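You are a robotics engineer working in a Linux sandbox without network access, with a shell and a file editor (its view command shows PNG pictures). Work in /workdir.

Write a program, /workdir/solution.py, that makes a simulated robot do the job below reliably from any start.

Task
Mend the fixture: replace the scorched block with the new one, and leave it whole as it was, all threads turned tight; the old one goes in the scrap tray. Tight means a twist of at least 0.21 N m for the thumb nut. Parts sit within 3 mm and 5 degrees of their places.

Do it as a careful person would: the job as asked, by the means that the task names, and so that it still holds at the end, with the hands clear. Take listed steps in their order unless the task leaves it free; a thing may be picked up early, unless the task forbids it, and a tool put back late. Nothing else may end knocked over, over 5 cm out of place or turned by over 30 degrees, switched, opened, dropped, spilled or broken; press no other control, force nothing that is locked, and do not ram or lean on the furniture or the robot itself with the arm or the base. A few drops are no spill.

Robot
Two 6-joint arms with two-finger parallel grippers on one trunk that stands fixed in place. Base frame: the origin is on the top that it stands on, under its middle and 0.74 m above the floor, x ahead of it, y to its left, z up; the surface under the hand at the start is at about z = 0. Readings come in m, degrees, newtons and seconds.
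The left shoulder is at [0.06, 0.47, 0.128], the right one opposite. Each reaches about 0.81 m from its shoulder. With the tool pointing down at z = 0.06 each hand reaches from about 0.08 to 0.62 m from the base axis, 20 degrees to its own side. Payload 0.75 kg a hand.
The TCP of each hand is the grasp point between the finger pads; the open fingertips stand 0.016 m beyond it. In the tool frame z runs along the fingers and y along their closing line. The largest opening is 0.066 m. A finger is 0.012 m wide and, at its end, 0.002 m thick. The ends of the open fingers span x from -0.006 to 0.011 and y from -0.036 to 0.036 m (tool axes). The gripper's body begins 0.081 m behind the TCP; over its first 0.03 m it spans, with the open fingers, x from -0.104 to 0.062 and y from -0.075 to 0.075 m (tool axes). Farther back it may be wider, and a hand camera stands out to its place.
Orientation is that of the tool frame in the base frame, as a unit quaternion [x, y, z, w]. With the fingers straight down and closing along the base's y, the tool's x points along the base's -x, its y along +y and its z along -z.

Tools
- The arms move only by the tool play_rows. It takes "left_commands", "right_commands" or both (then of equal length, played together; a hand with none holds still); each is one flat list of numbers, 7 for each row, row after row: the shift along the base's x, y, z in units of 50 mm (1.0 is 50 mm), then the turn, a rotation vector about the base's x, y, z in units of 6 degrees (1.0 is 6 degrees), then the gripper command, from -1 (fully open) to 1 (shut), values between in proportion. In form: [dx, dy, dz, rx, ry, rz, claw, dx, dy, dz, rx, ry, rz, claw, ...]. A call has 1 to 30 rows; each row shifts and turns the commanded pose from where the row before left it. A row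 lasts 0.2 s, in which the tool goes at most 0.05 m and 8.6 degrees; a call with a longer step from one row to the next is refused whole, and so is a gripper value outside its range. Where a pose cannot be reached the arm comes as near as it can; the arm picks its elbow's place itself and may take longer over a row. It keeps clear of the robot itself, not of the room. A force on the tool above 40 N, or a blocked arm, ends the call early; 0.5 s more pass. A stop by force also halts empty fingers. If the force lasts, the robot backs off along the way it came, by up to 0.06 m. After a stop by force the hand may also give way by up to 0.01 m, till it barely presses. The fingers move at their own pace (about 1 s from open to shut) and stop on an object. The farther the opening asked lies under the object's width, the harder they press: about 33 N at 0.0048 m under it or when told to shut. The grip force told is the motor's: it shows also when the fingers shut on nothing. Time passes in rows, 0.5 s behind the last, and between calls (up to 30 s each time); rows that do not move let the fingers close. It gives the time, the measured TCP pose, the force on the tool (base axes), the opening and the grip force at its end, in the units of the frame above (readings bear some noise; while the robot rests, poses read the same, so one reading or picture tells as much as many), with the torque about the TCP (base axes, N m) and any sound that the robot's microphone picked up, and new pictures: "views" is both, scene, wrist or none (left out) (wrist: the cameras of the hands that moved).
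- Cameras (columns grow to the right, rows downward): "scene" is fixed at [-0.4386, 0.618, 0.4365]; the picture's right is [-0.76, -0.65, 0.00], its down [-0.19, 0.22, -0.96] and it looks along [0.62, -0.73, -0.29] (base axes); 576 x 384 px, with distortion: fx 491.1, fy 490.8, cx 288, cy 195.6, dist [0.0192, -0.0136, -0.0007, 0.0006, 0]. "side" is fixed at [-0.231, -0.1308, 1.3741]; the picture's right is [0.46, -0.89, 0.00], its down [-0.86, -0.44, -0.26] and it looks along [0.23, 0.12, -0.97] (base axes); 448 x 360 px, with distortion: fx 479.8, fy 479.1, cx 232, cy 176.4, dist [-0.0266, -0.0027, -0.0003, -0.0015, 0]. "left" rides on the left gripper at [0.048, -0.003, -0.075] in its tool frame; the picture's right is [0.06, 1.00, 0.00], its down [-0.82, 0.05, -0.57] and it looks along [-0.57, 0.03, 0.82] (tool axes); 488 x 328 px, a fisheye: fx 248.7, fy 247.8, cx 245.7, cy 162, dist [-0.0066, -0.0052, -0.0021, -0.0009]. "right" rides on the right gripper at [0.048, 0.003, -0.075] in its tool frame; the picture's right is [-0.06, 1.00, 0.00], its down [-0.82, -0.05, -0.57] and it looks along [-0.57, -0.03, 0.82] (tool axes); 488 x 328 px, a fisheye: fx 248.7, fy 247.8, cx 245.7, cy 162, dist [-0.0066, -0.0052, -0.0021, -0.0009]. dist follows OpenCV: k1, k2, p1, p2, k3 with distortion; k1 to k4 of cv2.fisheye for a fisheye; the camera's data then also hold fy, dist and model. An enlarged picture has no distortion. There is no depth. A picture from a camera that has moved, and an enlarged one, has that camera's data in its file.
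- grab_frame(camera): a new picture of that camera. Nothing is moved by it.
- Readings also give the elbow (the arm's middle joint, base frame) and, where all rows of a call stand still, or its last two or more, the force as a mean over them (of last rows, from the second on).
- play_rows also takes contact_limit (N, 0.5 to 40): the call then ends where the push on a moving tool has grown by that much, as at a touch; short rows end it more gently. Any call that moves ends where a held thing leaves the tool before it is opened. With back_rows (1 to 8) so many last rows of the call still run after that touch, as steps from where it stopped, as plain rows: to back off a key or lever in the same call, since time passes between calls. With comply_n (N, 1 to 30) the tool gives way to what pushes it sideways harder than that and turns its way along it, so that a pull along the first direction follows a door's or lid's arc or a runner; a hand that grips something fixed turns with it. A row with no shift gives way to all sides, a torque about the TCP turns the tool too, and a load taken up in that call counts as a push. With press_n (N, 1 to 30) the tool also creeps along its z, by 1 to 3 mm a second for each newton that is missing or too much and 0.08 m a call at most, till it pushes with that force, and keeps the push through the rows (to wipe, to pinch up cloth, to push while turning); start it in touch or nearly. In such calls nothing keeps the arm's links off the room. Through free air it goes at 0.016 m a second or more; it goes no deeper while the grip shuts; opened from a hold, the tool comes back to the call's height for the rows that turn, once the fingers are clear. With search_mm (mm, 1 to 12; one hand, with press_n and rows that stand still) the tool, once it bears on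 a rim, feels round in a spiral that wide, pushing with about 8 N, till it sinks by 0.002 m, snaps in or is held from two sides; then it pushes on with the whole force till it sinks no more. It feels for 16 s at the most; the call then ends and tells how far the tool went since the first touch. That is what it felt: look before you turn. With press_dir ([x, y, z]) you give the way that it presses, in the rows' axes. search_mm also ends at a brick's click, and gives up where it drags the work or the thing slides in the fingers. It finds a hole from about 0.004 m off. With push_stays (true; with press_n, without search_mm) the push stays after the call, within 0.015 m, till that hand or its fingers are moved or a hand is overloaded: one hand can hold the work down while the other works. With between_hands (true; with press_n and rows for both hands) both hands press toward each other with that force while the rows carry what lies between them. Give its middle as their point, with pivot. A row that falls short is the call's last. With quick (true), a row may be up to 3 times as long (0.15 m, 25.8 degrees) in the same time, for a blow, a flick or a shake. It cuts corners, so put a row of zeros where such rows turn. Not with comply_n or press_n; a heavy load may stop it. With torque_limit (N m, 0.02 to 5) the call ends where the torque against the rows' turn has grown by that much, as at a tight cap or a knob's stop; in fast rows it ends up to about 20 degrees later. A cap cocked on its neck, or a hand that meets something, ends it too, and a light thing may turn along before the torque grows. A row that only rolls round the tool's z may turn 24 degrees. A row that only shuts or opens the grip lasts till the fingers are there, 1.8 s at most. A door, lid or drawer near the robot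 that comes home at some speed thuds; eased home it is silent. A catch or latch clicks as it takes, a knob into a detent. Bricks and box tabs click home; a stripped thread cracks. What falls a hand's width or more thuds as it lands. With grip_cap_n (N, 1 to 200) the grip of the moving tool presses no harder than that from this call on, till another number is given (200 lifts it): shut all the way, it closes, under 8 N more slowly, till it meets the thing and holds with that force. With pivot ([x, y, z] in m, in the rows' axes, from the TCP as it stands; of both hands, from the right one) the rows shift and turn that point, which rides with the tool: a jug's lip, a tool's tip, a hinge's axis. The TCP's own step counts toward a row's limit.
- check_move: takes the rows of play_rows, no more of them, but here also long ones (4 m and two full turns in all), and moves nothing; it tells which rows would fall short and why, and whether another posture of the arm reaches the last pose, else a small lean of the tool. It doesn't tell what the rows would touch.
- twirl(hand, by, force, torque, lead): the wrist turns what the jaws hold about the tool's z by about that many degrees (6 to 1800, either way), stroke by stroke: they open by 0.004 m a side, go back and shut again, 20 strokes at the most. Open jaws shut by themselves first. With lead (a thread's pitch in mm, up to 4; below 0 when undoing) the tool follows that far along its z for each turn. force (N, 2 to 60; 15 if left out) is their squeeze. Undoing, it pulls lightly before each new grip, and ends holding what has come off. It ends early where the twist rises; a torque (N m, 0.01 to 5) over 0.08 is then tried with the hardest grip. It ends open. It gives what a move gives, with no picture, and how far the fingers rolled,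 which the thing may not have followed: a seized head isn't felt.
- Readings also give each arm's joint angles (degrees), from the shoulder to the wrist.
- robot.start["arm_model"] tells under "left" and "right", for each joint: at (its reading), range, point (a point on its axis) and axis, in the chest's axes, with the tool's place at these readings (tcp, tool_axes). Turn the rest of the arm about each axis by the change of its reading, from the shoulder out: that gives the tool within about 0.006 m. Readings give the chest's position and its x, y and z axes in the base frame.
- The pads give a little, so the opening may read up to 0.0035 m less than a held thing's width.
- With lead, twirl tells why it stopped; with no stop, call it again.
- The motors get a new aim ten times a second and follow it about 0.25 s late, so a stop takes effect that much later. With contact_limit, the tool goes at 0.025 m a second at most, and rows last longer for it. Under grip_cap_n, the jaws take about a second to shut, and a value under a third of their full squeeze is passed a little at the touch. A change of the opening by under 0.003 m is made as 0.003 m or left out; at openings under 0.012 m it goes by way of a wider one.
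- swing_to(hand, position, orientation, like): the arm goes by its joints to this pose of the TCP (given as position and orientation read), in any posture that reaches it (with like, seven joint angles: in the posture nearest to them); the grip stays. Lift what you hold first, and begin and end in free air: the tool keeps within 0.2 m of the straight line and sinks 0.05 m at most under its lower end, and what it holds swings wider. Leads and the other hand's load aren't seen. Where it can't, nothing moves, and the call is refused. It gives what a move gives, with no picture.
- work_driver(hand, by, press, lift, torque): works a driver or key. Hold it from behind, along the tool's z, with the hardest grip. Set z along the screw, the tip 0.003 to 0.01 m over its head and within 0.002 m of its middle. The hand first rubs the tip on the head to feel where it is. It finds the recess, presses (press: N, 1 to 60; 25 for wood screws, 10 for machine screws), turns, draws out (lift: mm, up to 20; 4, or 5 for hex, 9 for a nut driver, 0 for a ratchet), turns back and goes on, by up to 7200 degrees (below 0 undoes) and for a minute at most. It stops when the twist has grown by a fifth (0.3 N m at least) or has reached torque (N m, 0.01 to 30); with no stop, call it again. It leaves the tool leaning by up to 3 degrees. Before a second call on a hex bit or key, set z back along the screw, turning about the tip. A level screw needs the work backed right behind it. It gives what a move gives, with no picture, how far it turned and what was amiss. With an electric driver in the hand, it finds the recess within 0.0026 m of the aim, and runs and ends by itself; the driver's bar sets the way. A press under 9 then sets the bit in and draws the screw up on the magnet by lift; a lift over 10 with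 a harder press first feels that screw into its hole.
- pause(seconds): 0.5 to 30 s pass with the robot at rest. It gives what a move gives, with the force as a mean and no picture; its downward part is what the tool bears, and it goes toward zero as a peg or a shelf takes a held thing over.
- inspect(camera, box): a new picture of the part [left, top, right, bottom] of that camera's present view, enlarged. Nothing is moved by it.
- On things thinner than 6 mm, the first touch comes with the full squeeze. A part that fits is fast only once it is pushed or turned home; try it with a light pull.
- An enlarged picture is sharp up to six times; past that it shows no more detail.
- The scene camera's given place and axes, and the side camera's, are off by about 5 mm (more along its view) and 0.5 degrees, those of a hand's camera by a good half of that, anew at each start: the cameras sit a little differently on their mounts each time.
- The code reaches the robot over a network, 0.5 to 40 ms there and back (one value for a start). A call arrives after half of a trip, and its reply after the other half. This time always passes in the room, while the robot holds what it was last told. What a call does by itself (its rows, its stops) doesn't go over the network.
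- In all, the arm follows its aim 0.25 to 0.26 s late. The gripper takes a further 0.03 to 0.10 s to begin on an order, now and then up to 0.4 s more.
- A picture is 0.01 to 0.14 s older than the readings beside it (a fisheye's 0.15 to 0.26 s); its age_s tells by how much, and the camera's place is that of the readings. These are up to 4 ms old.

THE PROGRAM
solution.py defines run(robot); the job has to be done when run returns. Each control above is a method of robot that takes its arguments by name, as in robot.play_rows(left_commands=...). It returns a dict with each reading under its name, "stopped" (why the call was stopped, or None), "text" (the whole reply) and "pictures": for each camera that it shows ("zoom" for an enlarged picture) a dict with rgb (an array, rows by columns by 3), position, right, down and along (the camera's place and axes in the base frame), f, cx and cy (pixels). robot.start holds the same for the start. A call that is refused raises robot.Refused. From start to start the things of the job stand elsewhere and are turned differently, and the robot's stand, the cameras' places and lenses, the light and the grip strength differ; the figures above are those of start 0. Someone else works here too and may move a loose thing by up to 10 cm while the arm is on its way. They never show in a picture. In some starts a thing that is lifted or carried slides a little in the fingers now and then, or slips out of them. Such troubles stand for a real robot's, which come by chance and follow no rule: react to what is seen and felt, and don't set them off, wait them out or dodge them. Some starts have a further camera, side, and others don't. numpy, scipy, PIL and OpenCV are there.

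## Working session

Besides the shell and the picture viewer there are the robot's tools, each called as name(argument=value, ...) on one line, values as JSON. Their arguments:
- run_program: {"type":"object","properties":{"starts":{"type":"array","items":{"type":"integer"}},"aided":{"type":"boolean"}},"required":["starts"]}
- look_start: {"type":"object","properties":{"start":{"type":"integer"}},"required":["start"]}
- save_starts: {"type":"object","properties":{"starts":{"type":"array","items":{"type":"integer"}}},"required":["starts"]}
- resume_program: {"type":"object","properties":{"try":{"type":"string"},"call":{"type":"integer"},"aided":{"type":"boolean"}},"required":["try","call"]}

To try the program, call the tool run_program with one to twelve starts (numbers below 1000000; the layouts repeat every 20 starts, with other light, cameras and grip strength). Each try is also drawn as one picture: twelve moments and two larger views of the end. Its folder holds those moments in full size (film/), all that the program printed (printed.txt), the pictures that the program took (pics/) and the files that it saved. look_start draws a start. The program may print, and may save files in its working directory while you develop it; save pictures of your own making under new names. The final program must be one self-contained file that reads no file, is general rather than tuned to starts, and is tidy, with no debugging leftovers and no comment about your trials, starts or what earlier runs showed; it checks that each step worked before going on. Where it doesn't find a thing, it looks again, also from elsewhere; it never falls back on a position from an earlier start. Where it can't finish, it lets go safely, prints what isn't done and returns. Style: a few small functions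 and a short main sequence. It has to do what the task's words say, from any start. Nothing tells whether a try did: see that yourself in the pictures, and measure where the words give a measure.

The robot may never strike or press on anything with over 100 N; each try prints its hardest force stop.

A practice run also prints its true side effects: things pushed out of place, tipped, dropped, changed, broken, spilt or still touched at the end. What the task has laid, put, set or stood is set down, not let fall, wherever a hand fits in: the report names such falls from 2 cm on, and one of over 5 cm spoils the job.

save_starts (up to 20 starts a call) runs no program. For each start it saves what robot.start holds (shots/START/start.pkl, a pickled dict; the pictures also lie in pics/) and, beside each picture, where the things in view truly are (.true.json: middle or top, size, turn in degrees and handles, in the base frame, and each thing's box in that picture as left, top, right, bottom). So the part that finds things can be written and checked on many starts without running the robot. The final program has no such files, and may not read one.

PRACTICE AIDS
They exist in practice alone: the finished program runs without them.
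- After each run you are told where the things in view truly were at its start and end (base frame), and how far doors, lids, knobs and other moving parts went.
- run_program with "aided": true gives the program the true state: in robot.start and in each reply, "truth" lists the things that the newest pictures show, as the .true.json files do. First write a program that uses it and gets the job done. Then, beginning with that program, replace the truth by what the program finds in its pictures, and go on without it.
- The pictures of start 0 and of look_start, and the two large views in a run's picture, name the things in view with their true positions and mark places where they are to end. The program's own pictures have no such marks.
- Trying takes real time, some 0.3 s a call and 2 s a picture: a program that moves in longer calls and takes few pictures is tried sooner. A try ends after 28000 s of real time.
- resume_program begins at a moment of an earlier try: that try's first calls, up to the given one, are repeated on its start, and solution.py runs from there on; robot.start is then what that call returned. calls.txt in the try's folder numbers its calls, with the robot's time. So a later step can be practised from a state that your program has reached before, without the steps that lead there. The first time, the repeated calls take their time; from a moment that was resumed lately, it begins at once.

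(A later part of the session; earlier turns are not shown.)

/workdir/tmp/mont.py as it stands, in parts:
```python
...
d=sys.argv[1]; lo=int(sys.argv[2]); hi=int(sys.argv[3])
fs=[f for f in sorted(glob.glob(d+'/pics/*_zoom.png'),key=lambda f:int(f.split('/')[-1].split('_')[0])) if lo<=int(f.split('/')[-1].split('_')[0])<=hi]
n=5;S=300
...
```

View /workdir/tmp/m571.png

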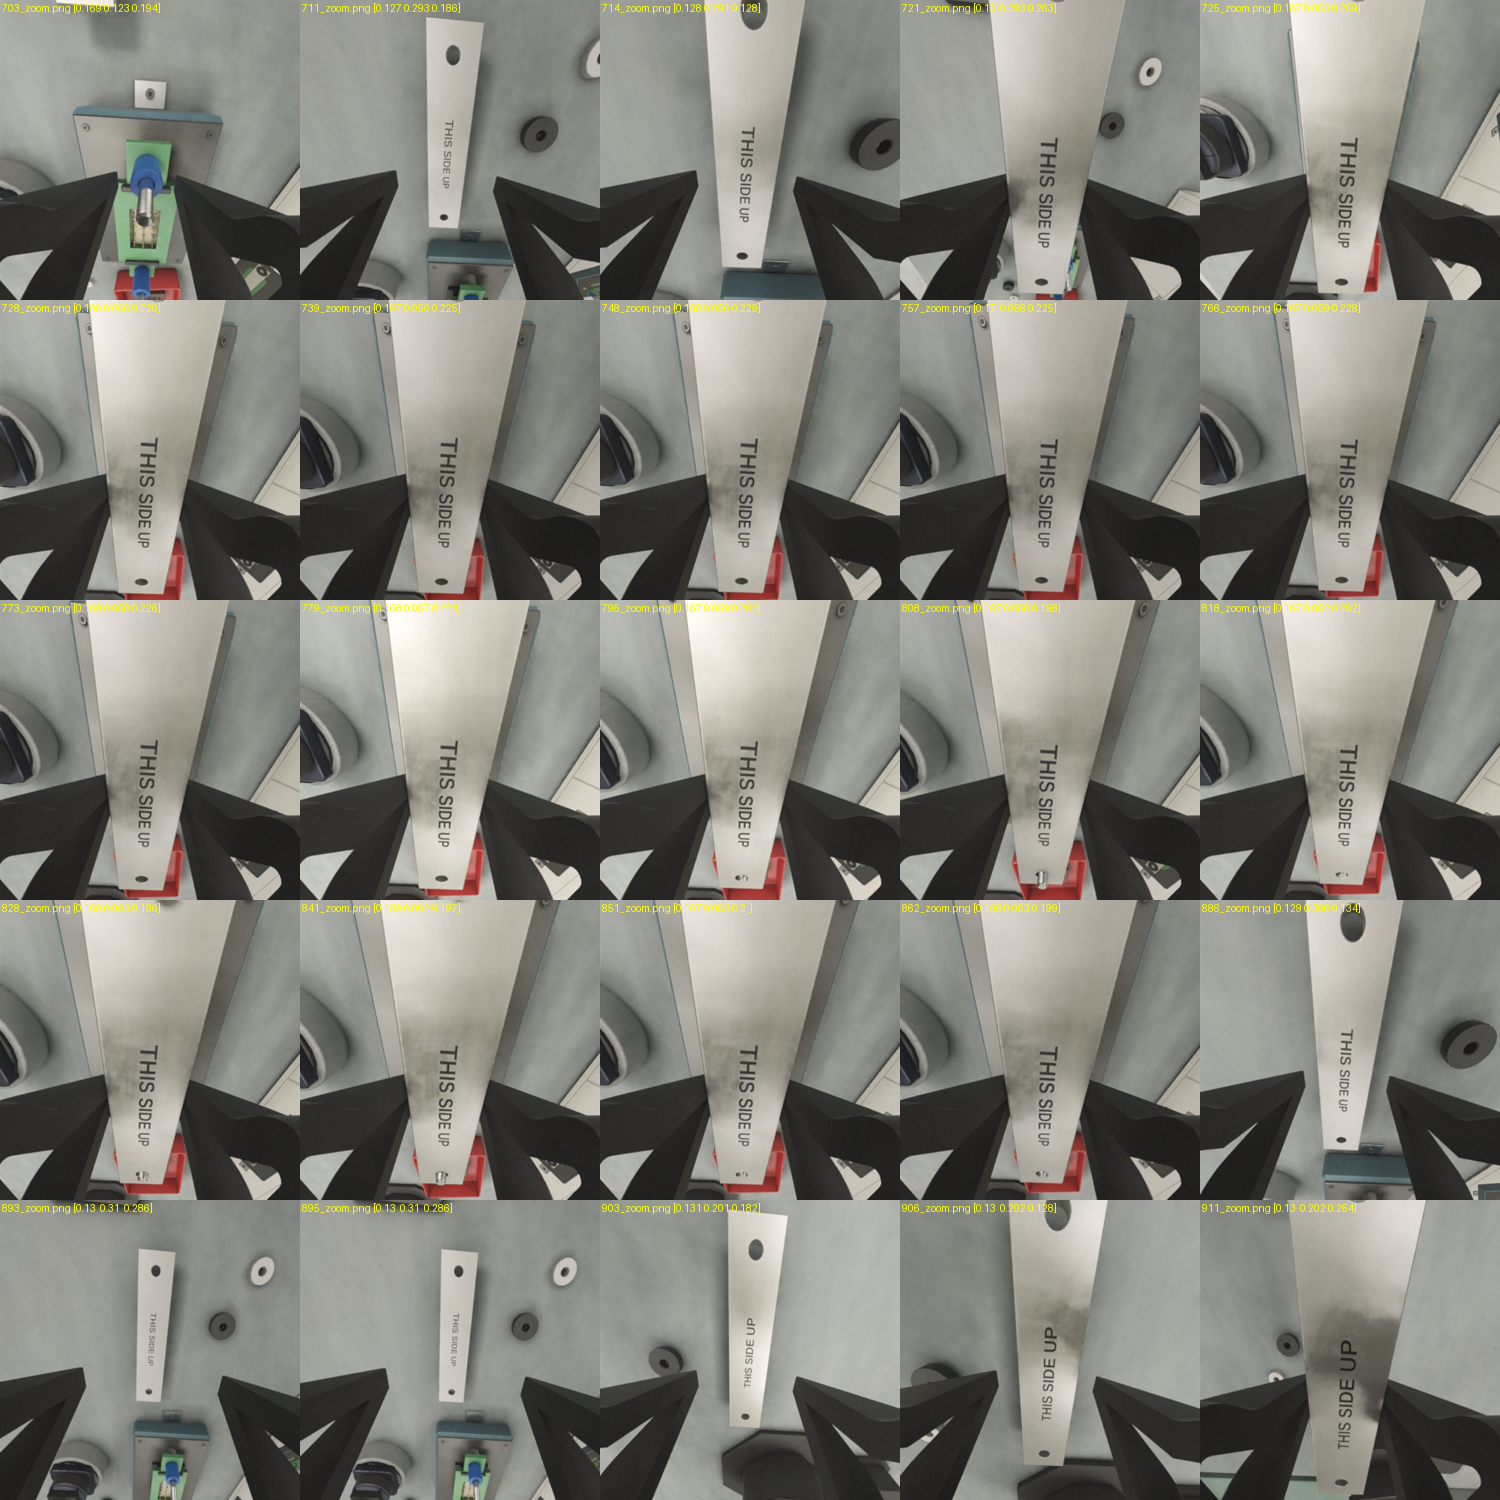

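View /workdir/tmp/m571b.png

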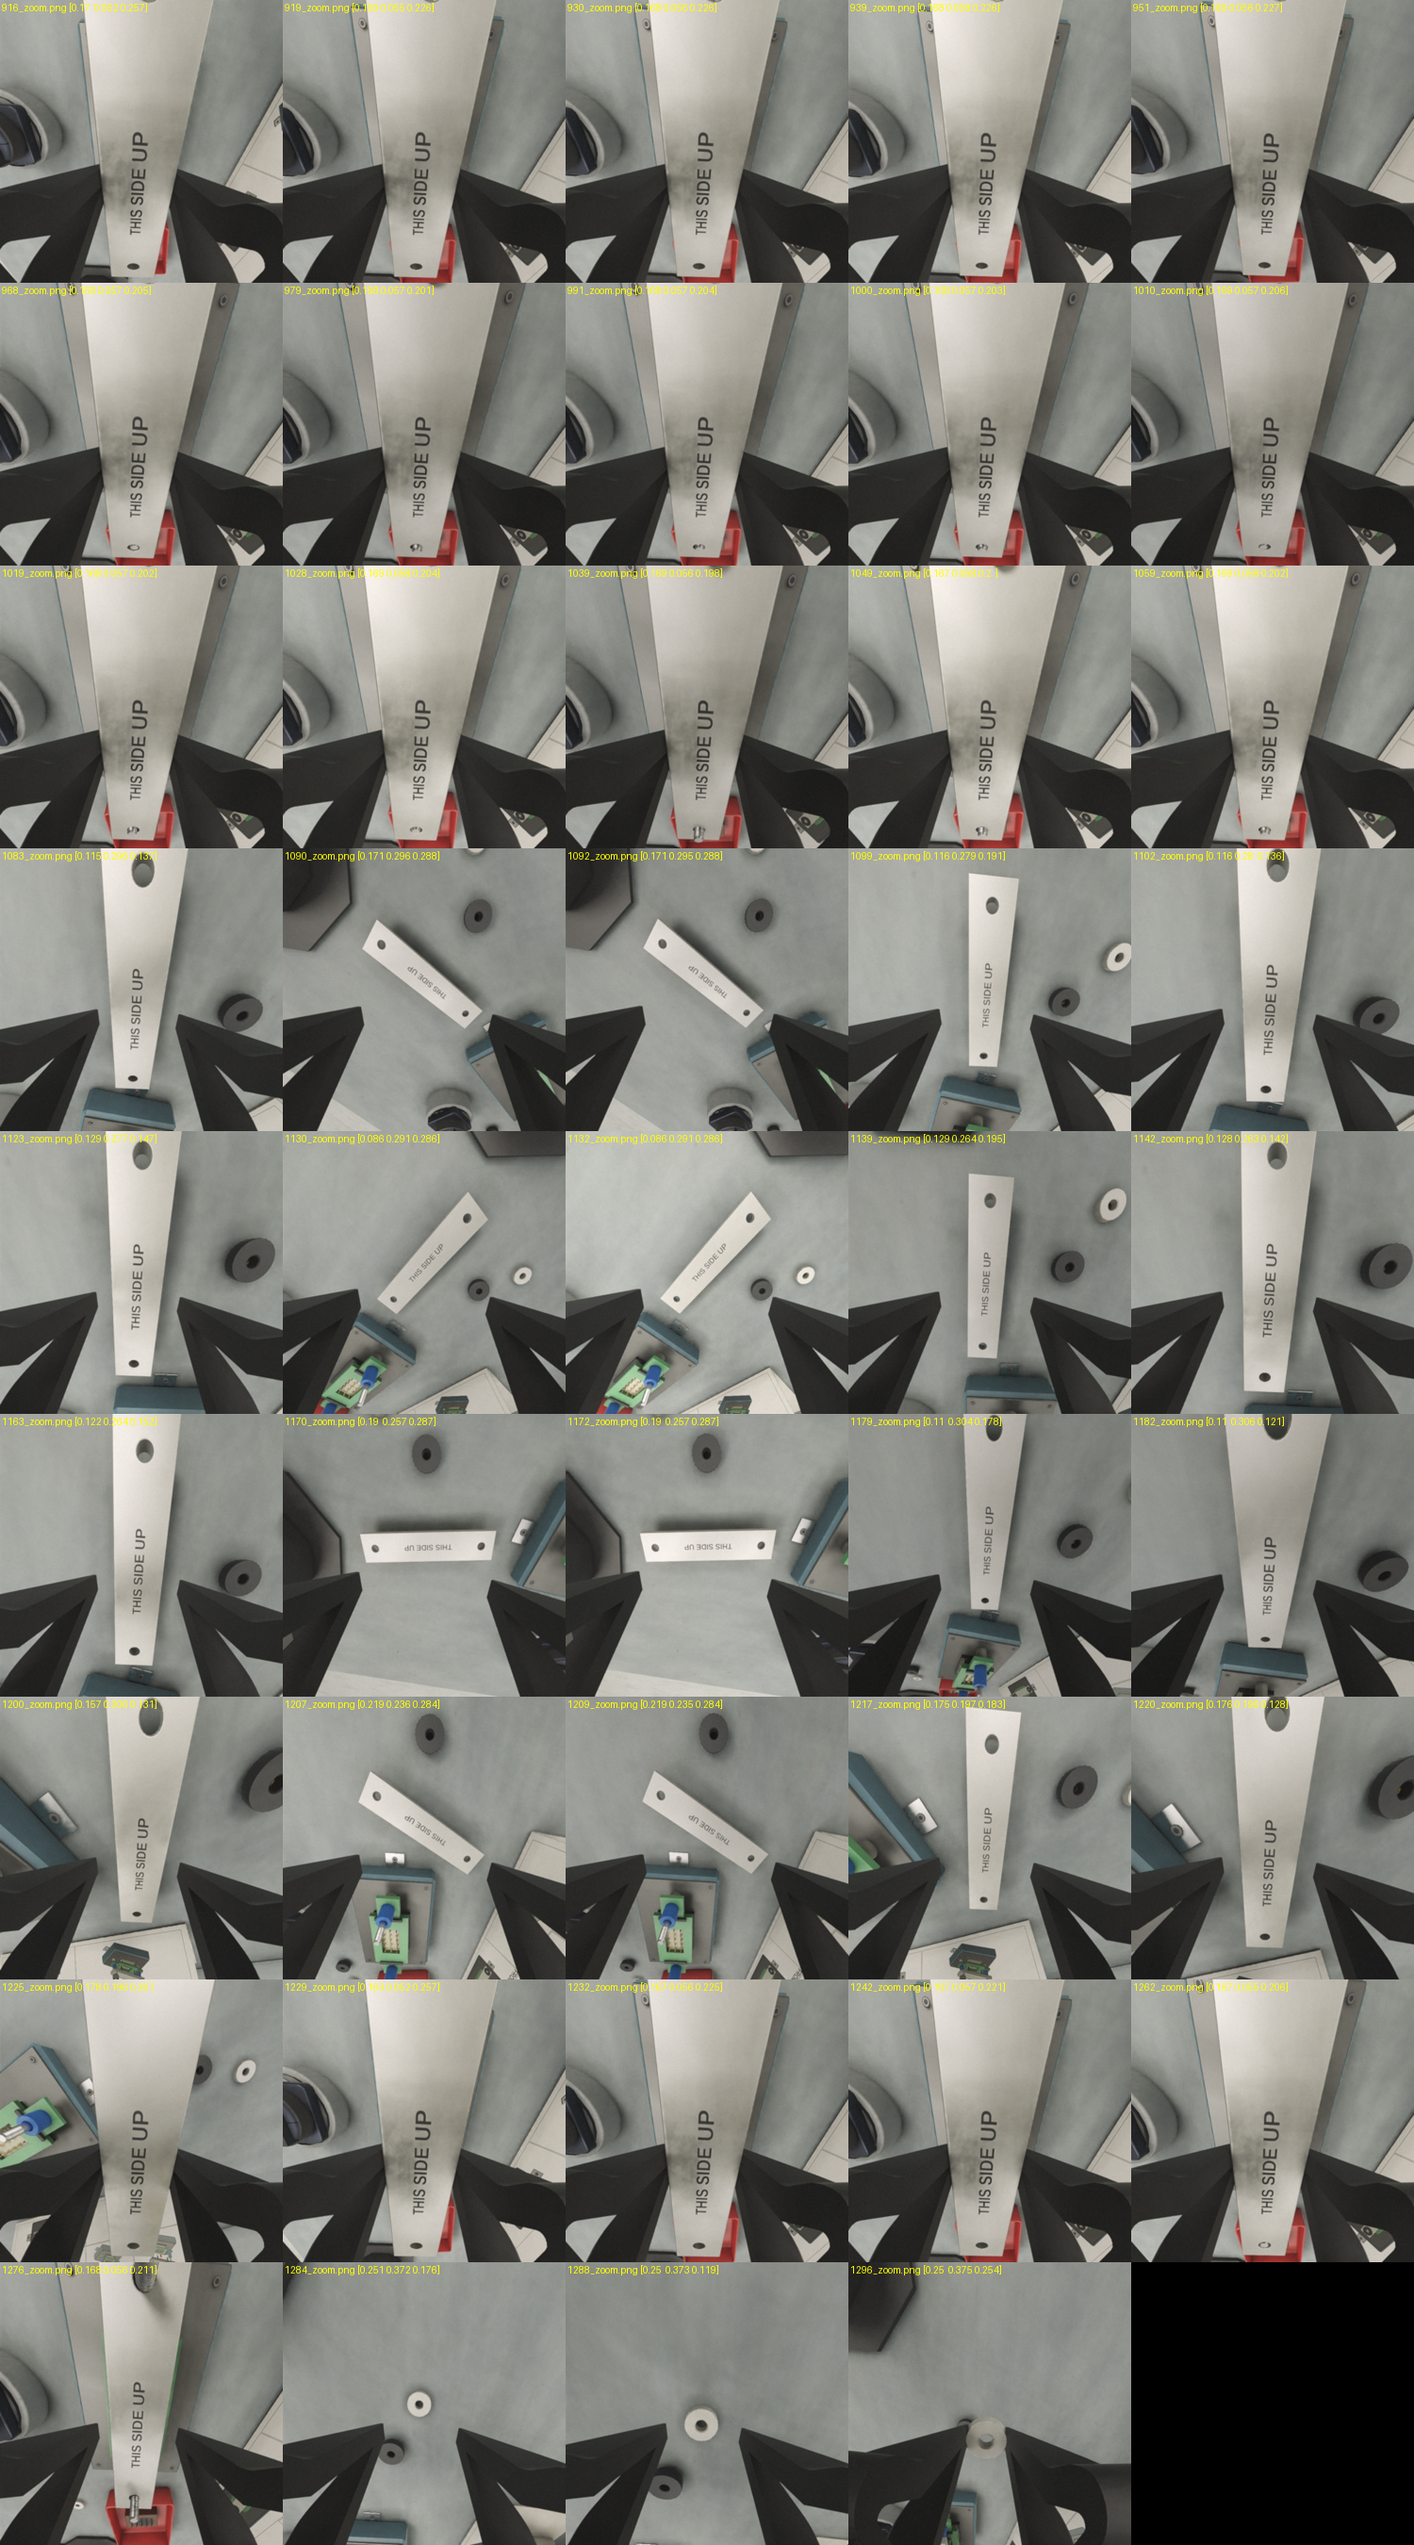

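```bash
cd /workdir && grep -n "#D" p/e_job.py p/d_arm.py | cut -c1-220; for d in runs/02[124]_*; do echo -n "$(basename $d) "; awk '/=====/{n=$0} /feed/{c[n]++} END{for(k in c) if(c[k]>1){split(k,a," "); printf "%s:%d ", a[6] a[7], c[k]}; print ""}' $d/out.txt; done
```

```text
p/e_job.py:12:            note(' spot', part.name, '%.2f' % match, mm(T[:3, 3]), round(heading(T)), vacant); show(hands[0], view)  #D
p/e_job.py:27:        note('fixture', mm(T[:3, 3]), heading(T), np.degrees(hand.errors[:6]))  #D
p/e_job.py:61:    T = identify(view, room, part, place); show(hand, view); return T  #D
p/e_job.py:70:        show(hand, view)  #D
p/e_job.py:219:        note('stroke', mm(out), hand.width, hand.twist, mm(hand.T[:3, 3] - nut.seat[:3, 3]))  #D
p/e_job.py:266:    note('DRAG', mm(shift)); snap(hand, part)  #D
p/e_job.py:273:    note('DRAGGED'); snap(hand, part)  #D
p/e_job.py:285:        snap(hand, part)  #D
p/e_job.py:337:        note('  dab', k, mm((line - rest)[:3, 3]), 'from', mm(gap(at_height(line, catch), hand.T @ hand.grasp)[:3]), np.degrees(gap(line, hand.T @ hand.grasp)[3:]).round(1))  #D
p/e_job.py:339:        note('LOWERED', part.name, k, mm(catch - rest[2, 3]), mm(catch - part.entry))  #D
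p/e_job.py:356:    note('SEATED', part.name, part.mounted, mm(gap(part.seat, T)[:3]), '%.2f' % match, round(patch.colour_gain([(part.solids, T)])))  #D
p/e_job.py:370:        note('stroke', mm(out), round(angle), hand.width, hand.twist, mm(hand.T[:3, 3] - nut.seat[:3, 3]), hand.load)  #D
p/e_job.py:380:    checkpoint('tighten', hand, nut)  #D
p/e_job.py:384:    note('TIGHT', hand.twist)  #D
p/e_job.py:486:    checkpoint(step.__name__, *hands, part)  #D
p/e_job.py:494:            note('MISHAP', trouble); checkpoint('mishap', hands[0], part); snap(hands[0], part)  #D
p/e_job.py:534:    STATE.update(hands=hands)  #D
p/e_job.py:548:        note('FAILED', trouble)  #D
p/e_job.py:551:    snap(hands[0])  #D
p/d_arm.py:67:        self.o = reply  #D
p/d_arm.py:118:                note('STOPPED', reply['stopped'], '|', extra(reply))  #D
p/d_arm.py:145:        way = gap(self.T, goal)  #D
p/d_arm.py:151:        self.robot.log.append(('glide', dict(hand=self.name, goal=q, q=self.q, effort=effort, bias=self.bias.copy(), learn=learn, way=way), None))  #D
p/d_arm.py:152:        note('   glide', mm(way[:3]), 'miss', mm((self.T - goal)[:3, 3]), 'z %.1f' % (self.T[2, 3] * 1e3), 'F', self.o[self.name + '_force'])  #D
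p/d_arm.py:262:                    note(' chosen', self.name, '%.3f' % option[0], mm(goal[:3, 3]), 'lean %d' % slant(-goal[2, 2]), 'heading %d' % heading(goal), 'refused', len(self.tried) + 59 - patience)  #D
p/d_arm.py:291:        note('calibrate', self.name, self.gain, '%.2f' % match, mm((inv(self.T) @ inv(D) @ view.T - self.mount)[:3, 3])); show(self, view)  #D
p/d_arm.py:300:        note(' measure', part.name, '%.2f' % match, 'moved', mm(gap(part.T, D @ part.T)[:3]), np.degrees(gap(part.T, D @ part.T)[3:]).round(1), 'at', mm((D @ part.T)[:3, 3])); show(self, view)  #D
p/d_arm.py:310:            note(' look', self.name, '%.2f' % match, mm(gap(self.T, inv(D) @ self.T)[:3]), np.degrees(gap(self.T, inv(D) @ self.T)[3:]).round(1)); show(self, view, D)  #D
p/d_arm.py:326:                note('   grasp', mm(self.grasp[:3, 3]), np.degrees(self.grasp[:2, 2]).round(1), self.width)  #D
021_start500 
021_start501 
021_start502 
021_start503 
021_start504 
021_start505 
021_start506 
021_start507 
021_start508 
021_start509 
021_start510 
021_start511 
022_start512 
022_start513 
022_start514 
022_start515 
022_start516 
022_start517 
022_start518 
022_start519 
024_start533 
024_start535 
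024_start537 
024_start540 
024_start541 
024_start542 
024_start546 
024_start547 
024_start549 
024_start551 
024_start554 
024_start558 
```

```bash
cd /workdir && for d in runs/01[6-9]_* runs/02[0124]_*; do [ -f $d/out.txt ] && awk -v d=$(basename $d) '/LOWERED/{ if($5==0){ if(n>2) s=s " | " cur; cur=$4 ":"; n=0}; cur=cur " " $6; n++ } END{ if(n>2) s=s " | " cur; if(s) print d, s}' $d/out.txt; done; echo; cat runs/01[6-9]_*/out.txt runs/02[0124]_*/out.txt | awk '/LOWERED/{c[$4]++; if($5==0) f[$4]++} END{for(k in c) print k, f[k], c[k]/f[k]}'; sed -n 100,160p p/d_arm.py; sed -n 228,245p p/d_arm.py
```

```text
017_start402  | plate: 50.6 50.7 50.9 0.6 | plate: 50.4 50.3 50.5 0.1
017_start403  | plate: 50.6 50.3 0.0
017_start404  |  0 0 0 0 0 0
017_start406  | plate: 50.6 50.4 46.8 50.7 0.7 | plate: 50.3 50.5 0.3
017_start407  | plate: 50.7 50.6 50.7 50.9 50.8 50.7 0.6 | plate: 71.8 50.5 50.5 0.3
017_start408  | plate: 50.4 50.4 0.2
017_start410  | plate: 50.6 51.0 50.7 50.6 50.8 0.1
018_start414  | bridge: 11.9 12.2 12.5 -0.2
018_start416  | bridge: 12.5 12.6 0.2
018_start418  | sleeve: 41.2 40.9 -1.1 | nut: 4.7 4.7 -0.0
018_start426  | nut: 5.0 4.8 -0.2
021_start500  | bridge: 12.3 12.3 0.1 | nut: 5.1 4.9 0.2
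021_start501  | nut: 4.2 4.8 -0.2
021_start502  | nut: 4.4 4.4 4.8 -0.5
021_start503  | nut: 5.1 4.9 -0.3
021_start504  | bridge: 11.7 11.6 -0.2
021_start506  | bridge: 12.6 12.4 0.2
021_start507  | bridge: 12.3 12.4 12.8 0.4
021_start508  | sleeve: 40.2 40.3 -1.8 | bridge: 12.4 12.3 -0.1
022_start514  | bridge: 12.2 12.8 12.9 0.7
024_start541  | nut: 5.1 4.6 0.0
024_start547  | plate: 50.5 50.6 50.9 0.4
024_start551  | plate: 50.7 50.7 0.1
024_start554  | nut: 3.9 3.9 4.5 -0.8

nut 88 1.30682
        sag = np.radians([0, 2.9 * reach - .3, .43, 0, 0, 0])
        friction = np.radians([.15, 1.85 * reach, .38, .12, .2, .17])
        return self.forward(q + self.bias - sag + effort * friction)[0]

    def play(self, commands, rolling=False, **options):
        """Play one row for each commanded pose. Gives the reason if the robot stopped early."""
        rows = []
        for T in commands:
            row, self.command = gap(self.command, T) / ROW, T
            n = int(max(norm(row[:3]), norm(row[3:]) / 1.4 * (not rolling))) + 1
            rows += [*(row / n).tolist(), self.claw] * n
        for k in range(0, len(rows), 7 * 30):
            try:
                reply = self.robot.play_rows(**{self.name + "_commands": rows[k:k + 7 * 30]}, **options)
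            except self.robot.Refused as refusal:
                reply = dict(self.robot.pause(seconds=.5), stopped=str(refusal))
            self.read(reply)
            if reply["stopped"]:
                note('STOPPED', reply['stopped'], '|', extra(reply))  #D
                self.restart()
                return reply["stopped"]

    def line(self, start, goal, q, step):
        """The joint readings along the straight way between two poses."""
        way, path = gap(start, goal), [q]
        n = int(max(norm(way[:3]) / step, np.degrees(norm(way[3:])) / max(6, 200 * step))) + 1
        for i in range(1, n + 1):
            path.append(self.joints(nudge(way * i / n, start[:3, 3]) @ start, path[-1]))

    def reaches(self, *goals):
        """Whether the arm could go straight to each of these poses in turn."""
        start, q, command, rows = self.T, self.q, self.command, []
        for goal in goals:
            path = self.line(start, goal, q, .08)[1:]
            start, q = goal, path[-1]
            if (path != path.clip(*self.limits)).any() or norm(gap(self.true_pose(q), goal)) > 2 * MM:
                return False
            rows += [*(gap(command, self.aim(q)) / ROW).tolist(), self.claw]
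            command = self.aim(q)
        with suppress(self.robot.Refused):
            return "every row is in reach" in self.robot.check_move(**{self.name + "_commands": rows})["text"]

    def glide(self, goal, step=.03, learn=.2):
        """Go straight to the goal. Gives by how much the tool has missed it."""
        way = gap(self.T, goal)  #D
        path, effort, commands = self.line(self.T, goal, self.q, step), 0, []
        for last, q in zip(path, path[1:]):
            effort = np.clip(effort + np.degrees(q - last) / .2, -1, 1)
            commands.append(self.aim(q, effort))
        stopped = self.play(commands + commands[-1:])
        self.robot.log.append(('glide', dict(hand=self.name, goal=q, q=self.q, effort=effort, bias=self.bias.copy(), learn=learn, way=way), None))  #D
        note('   glide', mm(way[:3]), 'miss', mm((self.T - goal)[:3, 3]), 'z %.1f' % (self.T[2, 3] * 1e3), 'F', self.o[self.name + '_force'])  #D
        if stopped or norm((self.T - goal)[:3, 3]) > .035:
            raise Mishap(stopped or f"the {self.name} arm has fallen short")
        self.bias += learn * np.clip(q - self.q, -.01, .01)
        return (self.T - goal)[:3, 3]

    def settle(self, goal, within=MM):
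        for _ in range(5):
            if norm(self.glide(goal, .01) * [1, 1, .7]) < within:
        if norm((self.T - self.home)[:3, 3]) > .05:
            self.travel(self.home)

    def travel(self, goal):
        """Rise, then cross over to the goal, while the other hand keeps out of the way."""
        if goal is not self.home:
            self.other.retire()
        self.rise()
        if not self.reaches(goal) and self.reaches(self.hub, goal):
            self.glide(self.over(self.hub))
        if norm(self.glide(goal)) > 7 * MM and self.reaches(goal):
            self.restart()

    def views(self, lookouts):
        """A view from each of these lookouts that the arm reaches."""
        for lookout in lookouts:
            self.other.retire()
            self.rise()awk: cmd. line:1: (FILENAME=- FNR=71926) fatal: division by zero attempted
```

```bash
cd /workdir && grep inspect runs/025_start571/calls.txt | awk '{print $1}' > tmp/a.txt; ls runs/025_start571/pics | grep zoom.png | sort -n | sed 's/_zoom.png//' > tmp/b.txt; paste -d: tmp/a.txt tmp/b.txt | sed -n 64,105p | tr '\n' ' '; sed -n 735,775p runs/025_start571/calls.txt | awk '{printf "%s %s %s; ", $1,$2,$4}'; echo; awk '/put_on.*bridge/{p=1} p&&/SEATED/{print;exit} p' runs/022_start514/out.txt | tail -75 | cut -c1-170
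```

```text
600:648 603:651 608:657 612:661 615:664 653:703 661:711 664:714 671:721 675:725 678:728 688:739 697:748 706:757 715:766 722:773 728:779 744:796 756:808 766:818 776:828 788:841 798:851 809:862 832:886 839:893 841:895 849:903 852:906 857:911 862:916 865:919 875:930 884:939 896:951 913:968 924:979 935:991 944:1000 954:1010 963:1019 972:1028 735 830.7 play_rows; 736 831.7 play_rows; 737 832.6 play_rows; 738 833.5 play_rows; 739 834.5 play_rows; 740 835.4 play_rows; 741 836.3 play_rows; 742 837.3 play_rows; 743 838.3 pause; 744 838.3 inspect; 745 839.6 play_rows; 746 840.6 play_rows; 747 841.5 play_rows; 748 842.4 play_rows; 749 843.4 play_rows; 750 844.3 play_rows; 751 845.2 play_rows; 752 846.2 play_rows; 753 847.1 play_rows; 754 848.0 play_rows; 755 849.0 pause; 756 849.1 inspect; 757 850.4 play_rows; 758 851.3 play_rows; 759 852.2 play_rows; 760 853.2 play_rows; 761 854.1 play_rows; 762 855.0 play_rows; 763 855.9 play_rows; 764 856.9 play_rows; 765 857.9 pause; 766 857.9 inspect; 767 859.2 play_rows; 768 860.1 play_rows; 769 861.1 play_rows; 770 862.0 play_rows; 771 862.9 play_rows; 772 863.9 play_rows; 773 864.8 play_rows; 774 865.7 play_rows; 775 866.8 pause; 
 666   767  measure bridge 0.99 moved [-0.4 -0.1 -1.3] [0.6 0.1 0.1] at [  -1.1 -179.6   -3. ]
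 667   768    glide [ -1.5  -1.1 -56.4] miss [1.5 0.6 1.6] z 53.6 F [-0.1, -0.2, 1.8]
 669   769  measure bridge 0.98 moved [0.7 0.5 0.5] [ 0.3  0.  -0. ] at [  -0.3 -179.4   -2.6]
 670   771    glide [ -0.8  -0.1 -25.7] miss [ 1.1 -0.  -0.2] z 27.3 F [-0.1, 0.4, 0.2]
 672   774    glide [  0.   0. 161.] miss [ 0.6  0.1 -0.2] z 188.1 F [0.7, 0.3, -4.9]
 674   776  measure bridge 0.90 moved [ 0.1 -1.   0.4] [-0.   0.1 -0.2] at [   1.1 -179.4  158.8]
 674   776    grasp [ 1.  -0.1 29.6] [-0.  -0.1] 0.0335
 676   778    glide [220.3 139.4  -0.8] miss [ 1.4 -1.8 -1.4] z 186.1 F [-2.1, -5.5, -4.8]
 678   779  measure bridge 0.83 moved [ 0.2 -0.1  0.1] [-0.2 -0.5  0.1] at [223.1 -42.2 156.8]
 678   779    grasp [ 1.1 -0.3 29.4] [-0.2  0.4] 0.0335
 678   779  look right 0.91 [ 0.2  0.3 -0.1] [0.1 0.  0.1]
 679   781    glide [ -1.6   1.6 -32.1] miss [ 0.  -0.6 -1.7] z 152.5 F [0.2, 0.7, 0.2]
 681   782  measure bridge 0.82 moved [ 0.3 -0.   0.1] [-0.1 -0.5  0. ] at [221.6 -41.  122.7]
 681   782    grasp [ 1.2 -0.5 29.4] [-0.3  0.9] 0.0335
 681   782  look right 0.71 [0.  0.4 1.4] [ 0.  -0.1  0. ]
 682   783    glide [ 0.   0.5 -4.9] miss [-1.1  0.5 -0.3] z 147.2 F [-0.1, -0.8, -0.8]
 683   784    glide [ 1.1 -0.5  0.3] miss [-0.8 -0.4  1.7] z 149.3 F [-1.3, -5.0, -3.3]
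 684   785    glide [ 0.8  0.4 -1.7] miss [-0.4  0.4  0.7] z 148.2 F [1.0, 1.1, -0.6]
 684   785   dab 0 [0. 0. 0.] from [-0.4  0.5  3.2] [ 0.1 -0.   0.1]
 685   786    glide [ 0.4 -0.4 -3. ] miss [-0.7 -0.4 -1.5] z 143.7 F [1.0, 0.9, -0.3]
 686   787    glide [ 0.7  0.4 -1. ] miss [-0.7 -0.1 -0.7] z 142.0 F [-1.4, -4.0, -1.8]
 687   788    glide [ 0.7  0.1 -1.8] miss [-0.3  0.3  1.7] z 141.9 F [1.3, 0.6, 0.3]
 688   789    glide [ 0.3 -0.3 -4.2] miss [-0.1  0.6  2.1] z 139.9 F [0.0, 2.1, 0.6]
 689   790    glide [ 0.1 -0.6 -4.6] miss [-0.3  0.5 -1.4] z 133.8 F [0.1, 0.4, -0.1]
 690   790    glide [ 0.3 -0.5 -1.1] miss [-0.1  0.3  0.1] z 132.8 F [2.6, 4.7, -1.1]
 691   791    glide [ 0.1 -0.3 -2.6] miss [-0.1 -0.3  0.2] z 130.4 F [1.5, 1.4, 0.2]
 692   792    glide [ 0.1  0.3 -2.7] miss [0.  0.1 2.1] z 129.9 F [0.8, 1.9, -0.7]
 693   793    glide [-0.  -0.1 -4.6] miss [ 0.2  0.2 -0.1] z 125.1 F [-0.4, -0.2, 0.5]
 694   794    glide [-0.2 -0.2 -2.4] miss [0.4 0.6 1.2] z 124.0 F [1.5, 2.3, -0.1]
 695   795    glide [-0.4 -0.6 -3.7] miss [0.7 0.6 2.6] z 122.9 F [0.7, 0.0, 5.2]
 696   796    glide [-0.7 -0.6 -5.1] miss [0.8 0.6 4.8] z 122.6 F [-0.9, -2.5, 13.1]
 696   796 LOWERED bridge 0 12.2 -22.5
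 697   797    glide [-0.8 -0.6  9. ] miss [-0.3 -0.8 -2.1] z 129.5 F [0.8, 2.0, -5.1]
 699   798  measure bridge 0.82 moved [-0.6 -0.1  0.1] [-0.   1.1 -0. ] at [220.5 -41.  100.8]
 699   798    grasp [ 1.3  0.1 29.2] [-0.3 -0.2] 0.0332
 699   798  look right 0.73 [0.  0.  0.9] [ 0.   0.  -0.1]
 700   799    glide [ 0.3  0.8 -5.3] miss [-0.6 -0.  -1.8] z 123.2 F [1.0, 3.3, -0.8]
 701   800    glide [0.6 0.  1.8] miss [-0.7 -0.4 -1.4] z 123.6 F [-0.6, -3.0, -3.4]
 702   801    glide [0.7 0.4 1.4] miss [-0.2  0.6  2.4] z 127.4 F [-2.0, -5.3, -3.2]
 703   802    glide [ 0.2 -0.6 -2.4] miss [0.2 0.6 0.5] z 125.5 F [0.8, 3.0, 0.1]
 703   802   dab 1 [0. 0. 0.] from [0.2 0.7 3. ] [0.2 0.  0.1]
 704   803    glide [-0.2 -0.6 -3. ] miss [0.8 0.3 0.9] z 123.4 F [0.4, 0.9, 0.1]
 705   804    glide [-0.8 -0.3 -3.4] miss [0.9 0.6 3.1] z 123.1 F [0.6, -1.5, 11.4]
 705   804 LOWERED bridge 1 12.8 -21.9
 706   805    glide [-0.9  0.   9. ] miss [ 0.1 -0.4 -1.1] z 131.0 F [1.1, 0.0, -4.8]
 708   806  measure bridge 0.81 moved [ 0.7 -0.   0. ] [ 0.3 -1.3  0. ] at [222.3 -39.9 102. ]
 708   806    grasp [ 1.3 -0.6 29.2] [-0.   1.1] 0.0332
 708   806  look right 0.71 [-0.3  0.3  0.7] [-0.1 -0.1  0.2]
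 709   807    glide [-0.1  0.2 -5.9] miss [ 1.  -0.3 -1.9] z 123.7 F [0.4, -1.2, 3.4]
 710   808    glide [-1.   0.3  1.9] miss [ 0.5 -0.1 -1.3] z 124.3 F [-1.2, -1.9, -5.0]
 711   809    glide [-0.5  0.1  1.3] miss [ 0.5 -0.1 -1. ] z 124.6 F [0.1, -1.2, -4.1]
 712   810    glide [-0.5  0.1  1. ] miss [-0.  -0.1 -0.8] z 124.8 F [-0.4, -1.0, -4.5]
 712   810   dab 2 [0.1 0.6 0. ] from [-0.  -0.2  1.7] [-0.2 -0.  -0.5]
 713   811    glide [ 0.   0.1 -3. ] miss [ 0.5 -0.3  1.3] z 123.1 F [1.0, 0.3, 4.6]
 714   812    glide [-0.5  0.3 -3.8] miss [ 0.5 -0.3  3.8] z 123.1 F [-0.5, -1.2, 11.3]
 714   812 LOWERED bridge 2 12.9 -21.8
 715   813    glide [-0. -1.  9.] miss [-0.8 -0.3 -0.8] z 131.2 F [-0.1, 1.0, -4.7]
 717   814  measure bridge 0.80 moved [-0.1  0.2  0. ] [ 0.3  0.2 -0. ] at [221.  -40.9 102.6]
 717   814    grasp [ 1.1 -0.5 29.2] [0.3 0.9] 0.0332
 717   814  look right 0.63 [0.1 0.4 0.6] [-0.1 -0.2 -0.1]
 718   815    glide [ 0.8  0.1 -6.4] miss [-0.4  0.2 -0.4] z 125.1 F [0.6, 1.2, 0.0]
 718   815   dab 3 [ 0.5 -0.7  0. ] from [-0.5  0.2  2.1] [ 0.1  0.2 -0. ]
 719   816    glide [ 0.4 -0.2 -3. ] miss [0.3 0.5 2.2] z 124.3 F [-0.2, 0.4, 0.0]
 720   817    glide [-0.3 -0.5 -4.7] miss [-0.1  0.5 -0.3] z 119.3 F [1.7, 0.5, -0.2]
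 721   818    glide [ 0.1 -0.5 -2.2] miss [-0.2  1.   1.6] z 118.7 F [0.3, 0.6, -0.1]
 722   819    glide [ 0.2 -1.  -4.1] miss [ 0.2  1.1 -0.1] z 114.6 F [0.3, 0.1, 0.8]
 723   820    glide [-0.2 -1.1 -2.4] miss [0.2 1.1 2.2] z 114.3 F [0.2, 0.9, -1.4]
 724   820    glide [-0.2 -1.1 -4.7] miss [0.4 0.9 4. ] z 113.7 F [0.6, 1.1, 1.7]
 725   821    glide [-0.4 -0.9 -6.5] miss [0.3 1.1 3.8] z 110.9 F [-1.2, -3.6, 5.7]
 726   822    glide [-0.3 -1.1 -6.3] miss [0.3 1.1 6.2] z 110.8 F [-1.5, -3.0, 9.0]
 726   822 LOWERED bridge 3 0.7 -34.0
 729   826    glide [ 0.  0. 25.] miss [-0.1  0.8  3.1] z 139.8 F [0.2, 1.0, -1.4]
 731   827  look right 0.80 [ 0.1 -0.2 -1.3] [-0.1  0.   0. ]
 731   827  measure bridge 0.94 moved [ 0.8  0.3 -0.9] [ 0.2 -0.4 -0.1] at [222.3 -39.9  80.1]
 731   827 SEATED bridge True [ 0.8  0.3 -0.9] 0.94 1196
```

```bash
cd /workdir && cat > solution.py <<'E'
import numpy as np
from scipy.spatial.transform import Rotation as R
def b(tag, o):
    M = R.from_quat(o['left_orientation']).as_matrix()
    print(tag, (np.array(o['left_position']) * 1e3).round(1), 'yaw %.2f' % np.degrees(np.arctan2(M[1, 0], M[0, 0])), o['left_force'], o['left_torque'])
def truth(robot):
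    for t in robot.grab_frame(camera='left').get('truth', []):
        if 'bridge' in t['name']: print({k: v for k, v in t.items() if k != 'box'})
def run(robot):
    b('start', robot.start); truth(robot)
    for name, k, a in (('x', 0, .06), ('y', 1, .06), ('yaw', 5, .3)):
        for s in (1, -1, -1, 1):
            row = [0] * 6 + [1]; row[k] = s * a / 2
            b(name + str(s), robot.play_rows(left_commands=row * 2))
    truth(robot)
E
```

```text
(no output)
```

resume_program(try="025_start571", call=753, aided=true)

```text
start 571: the program ran to its end; ended at 858 s after 14 calls; force stops 0; side effects: tf bridge is still touched; picture: runs/028_start571/film.png
truly, at the start (base frame, m): new block middle [0.238, 0.178, 0.016], turned 61.0 degrees; nest plate middle [0.17, 0.01, 0.073], turned -90.0 degrees; pressure bridge middle [0.17, 0.01, 0.099], turned -90.0 degrees; spacer sleeve middle [0.17, 0.078, 0.09], turned -90.0 degrees; thrust collar middle [0.17, 0.078, 0.121], turned -90.0 degrees; spacer sleeve middle [0.17, -0.058, 0.09], turned -90.0 degrees; thrust collar middle [0.17, -0.058, 0.121], turned -90.0 degrees; thumb nut middle [0.17, 0.078, 0.134], turned -90.0 degrees; thumb nut middle [0.17, -0.058, 0.134], turned -90.0 degrees; scorched block middle [0.17, 0.01, 0.06], turned -90.0 degrees; scrap bin top [0.19, -0.25, 0.004], turned -83.0 degrees; leaflet middle [0.442, -0.04, 0.133], turned -96.0 degrees; scrap tray middle [0.19, -0.25, 0.023], turned -83.0 degrees
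truly, at the end (base frame, m): new block middle [0.17, 0.01, 0.061], turned 90.0 degrees; nest plate middle [0.17, 0.011, 0.074], turned -90.0 degrees; pressure bridge middle [0.169, 0.011, 0.112], turned -90.0 degrees; spacer sleeve middle [0.17, 0.078, 0.09], turned -90.0 degrees; spacer sleeve middle [0.17, -0.058, 0.09], turned -90.0 degrees; thrust collar middle [0.049, -0.221, 0.005], turned -89.0 degrees; thumb nut middle [0.215, 0.27, 0.009], turned 48.0 degrees; thumb nut middle [0.039, -0.15, 0.009], turned 77.0 degrees; scorched block middle [0.189, -0.248, 0.02], turned -173.0 degrees; scrap bin top [0.19, -0.25, 0.004], turned -83.0 degrees; leaflet middle [0.442, -0.04, 0.133], turned -96.0 degrees; scrap tray middle [0.19, -0.25, 0.023], turned -83.0 degrees
start [170.9   8.8 120.3] yaw 87.91 [2.6, -10.4, 12.4] [0.17, 0.09, 0.01]
{'name': 'pressure bridge', 'centre': [0.169, 0.011, 0.112], 'size': [0.168, 0.036, 0.036], 'yaw': -90.0, 'tilt': 0, 'foot_top_z': [0.093, 0.13]}
x1 [170.9   8.8 120.3] yaw 87.91 [0.1, -7.8, 9.7] [0.01, 0.01, 0.08]
x-1 [170.9   8.8 120.3] yaw 87.91 [1.2, -7.5, 9.8] [0.02, 0.05, 0.07]
x-1 [170.9   8.8 120.3] yaw 87.91 [2.0, -8.0, 10.2] [0.04, 0.13, 0.0]
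x1 [170.9   8.8 120.3] yaw 87.91 [2.3, -10.8, 12.0] [0.06, 0.11, 0.03]
y1 [170.8   8.9 120.2] yaw 87.90 [3.7, -15.9, 10.4] [0.13, 0.15, 0.0]
y-1 [170.9   8.8 120.2] yaw 87.90 [0.3, -3.4, 5.4] [-0.46, 0.02, 0.02]
y-1 [170.9   8.8 120.2] yaw 87.91 [0.0, 0.0, 7.3] [-0.38, -0.05, 0.01]
y1 [170.9   8.8 120.2] yaw 87.91 [2.0, -11.5, 12.8] [0.23, 0.04, 0.01]
yaw1 [170.9   8.8 120.2] yaw 87.91 [0.6, -4.5, 5.8] [-0.33, -0.02, -0.16]
yaw-1 [170.9   8.8 120.2] yaw 87.99 [1.7, -10.7, 12.6] [0.1, 0.06, 0.04]
yaw-1 [170.9   8.9 120.2] yaw 87.91 [-0.4, -4.9, 8.1] [-0.17, -0.08, 0.34]
yaw1 [170.9   8.9 120.2] yaw 87.91 [0.9, -8.6, 11.7] [0.09, 0.02, 0.12]
{'name': 'pressure bridge', 'centre': [0.169, 0.011, 0.112], 'size': [0.168, 0.036, 0.036], 'yaw': -90.0, 'tilt': 0, 'foot_top_z': [0.094, 0.13]}
```

```bash
cd /workdir && cat > tmp/sp.py <<'E'
import numpy as np
rng=np.random.default_rng(0)
def clip(p,c): n=np.linalg.norm(p); return p if n<c else p*c/n
def u(v): return v/(np.linalg.norm(v)+1e-9)
def trial(rule,bias,c,ps,s):
    line=bias.copy(); on=False
    for k in range(18):
        d=np.array([np.cos(2.4*k),np.sin(2.4*k)]); sp=d*.6*max(k-1,0)**.5
        look=rng.normal(0,[.15,.35])
        if not on or rule=='old': line=bias+look+sp
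        else:
            here=clip(line+rng.normal(0,s,2),c)
            if rule=='walk': line=here+u(sp)
            if rule=='walk.7': line=here+.7*u(sp)
            if rule=='push': line=here+u(here-line+.5*d)*(k>1)
            if rule=='mirror': line=here+clip(here-line+.7*u(sp),1.2)
            if rule=='catch': line=p+u(p-line+.5*d)
            if rule=='late': line=bias+look+sp if k<3 else p+u(p-line+.5*d)
        p=line+rng.normal(0,s,2)
        if not on:
            on=np.linalg.norm(p)<2
            if not on: continue
            p=line+rng.normal(0,s,2)
        p=clip(p,c)
        if np.linalg.norm(p)<ps: return k+1
    return 30
for c,ps in((1.4,1.0),(1.2,.8),(1.4,1.2)):
  for b in (None,np.array([-.7,2.3])):
    print(c,ps,'typical' if b is None else 'biased',end='  ')
    for rule in('old','walk','walk.7','push','mirror','catch','late'):
        r=np.array([trial(rule,rng.normal(0,[.35,.7]) if b is None else b,c,ps,.45) for _ in range(3000)])
        print('%s %.1f/%.1f%%'%(rule,r.mean(),100*(r>18).mean()),end='  ')
    print()
E
python3 tmp/sp.py; sed -n 326,345p p/e_job.py; cat ed.py
```

```text
1.4 1.0 typical  old 2.1/0.5%  walk 2.1/0.0%  walk.7 2.1/0.0%  push 2.1/0.0%  mirror 2.2/0.0%  catch 2.3/0.0%  late 2.0/0.0%  
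1.4 1.0 biased  old 14.4/18.7%  walk 6.0/0.1%  walk.7 6.3/0.2%  push 5.9/0.2%  mirror 5.9/0.2%  catch 6.1/0.4%  late 6.7/0.4%  
1.2 0.8 typical  old 4.0/5.1%  walk 2.6/0.0%  walk.7 2.8/0.1%  push 2.9/0.1%  mirror 3.0/0.0%  catch 3.1/0.2%  late 2.7/0.0%  
1.2 0.8 biased  old 18.6/39.6%  walk 6.5/0.3%  walk.7 6.7/0.3%  push 6.5/0.8%  mirror 6.3/0.2%  catch 6.4/0.4%  late 7.2/0.8%  
1.4 1.2 typical  old 1.6/0.1%  walk 1.5/0.0%  walk.7 1.6/0.0%  push 1.6/0.0%  mirror 1.7/0.0%  catch 1.7/0.0%  late 1.6/0.0%  
1.4 1.2 biased  old 11.0/6.7%  walk 5.4/0.0%  walk.7 5.4/0.0%  push 5.2/0.0%  mirror 5.2/0.0%  catch 5.2/0.1%  late 5.8/0.0%  


def feed(hand, part, rest):
    """Lower the held part over its posts or into its pocket. Where it catches,
    lift it a little and try again, each time a little farther to one side."""
    catch = part.entry
    for k in range(14):
        line = pose(yaw(137.5 * k)[0] * .6 * MM * max(k - 1, 0) ** .5) @ rest
        hand.glide(hand.bringing(at_height(line, catch + 9 * MM)), .015)
        hand.look()
        hand.settle(hand.bringing(at_height(line, catch + 2.5 * MM)), .8 * MM)
        note('  dab', k, mm((line - rest)[:3, 3]), 'from', mm(gap(at_height(line, catch), hand.T @ hand.grasp)[:3]), np.degrees(gap(line, hand.T @ hand.grasp)[3:]).round(1))  #D
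        catch = rest[2, 3] + hand.lower(hand.bringing(line), 6 * MM)
        note('LOWERED', part.name, k, mm(catch - rest[2, 3]), mm(catch - part.entry))  #D
        if catch < rest[2, 3] + 2.5 * MM:
            return
    raise Mishap(f"the {part.name} does not go down to its seat")


def seated(hand, part, felt=True):
def sub(f,a,b):
    f='/workdir/p/'+f; s=open(f).read(); assert s.count(a)==1,(f,s.count(a),a); open(f,'w').write(s.replace(a,b))
def between(f,a,b,new):
    f='/workdir/p/'+f; s=open(f).read(); i=s.index(a); j=s.index(b,i) if b else len(s); open(f,'w').write(s[:i]+new+s[j:])
```

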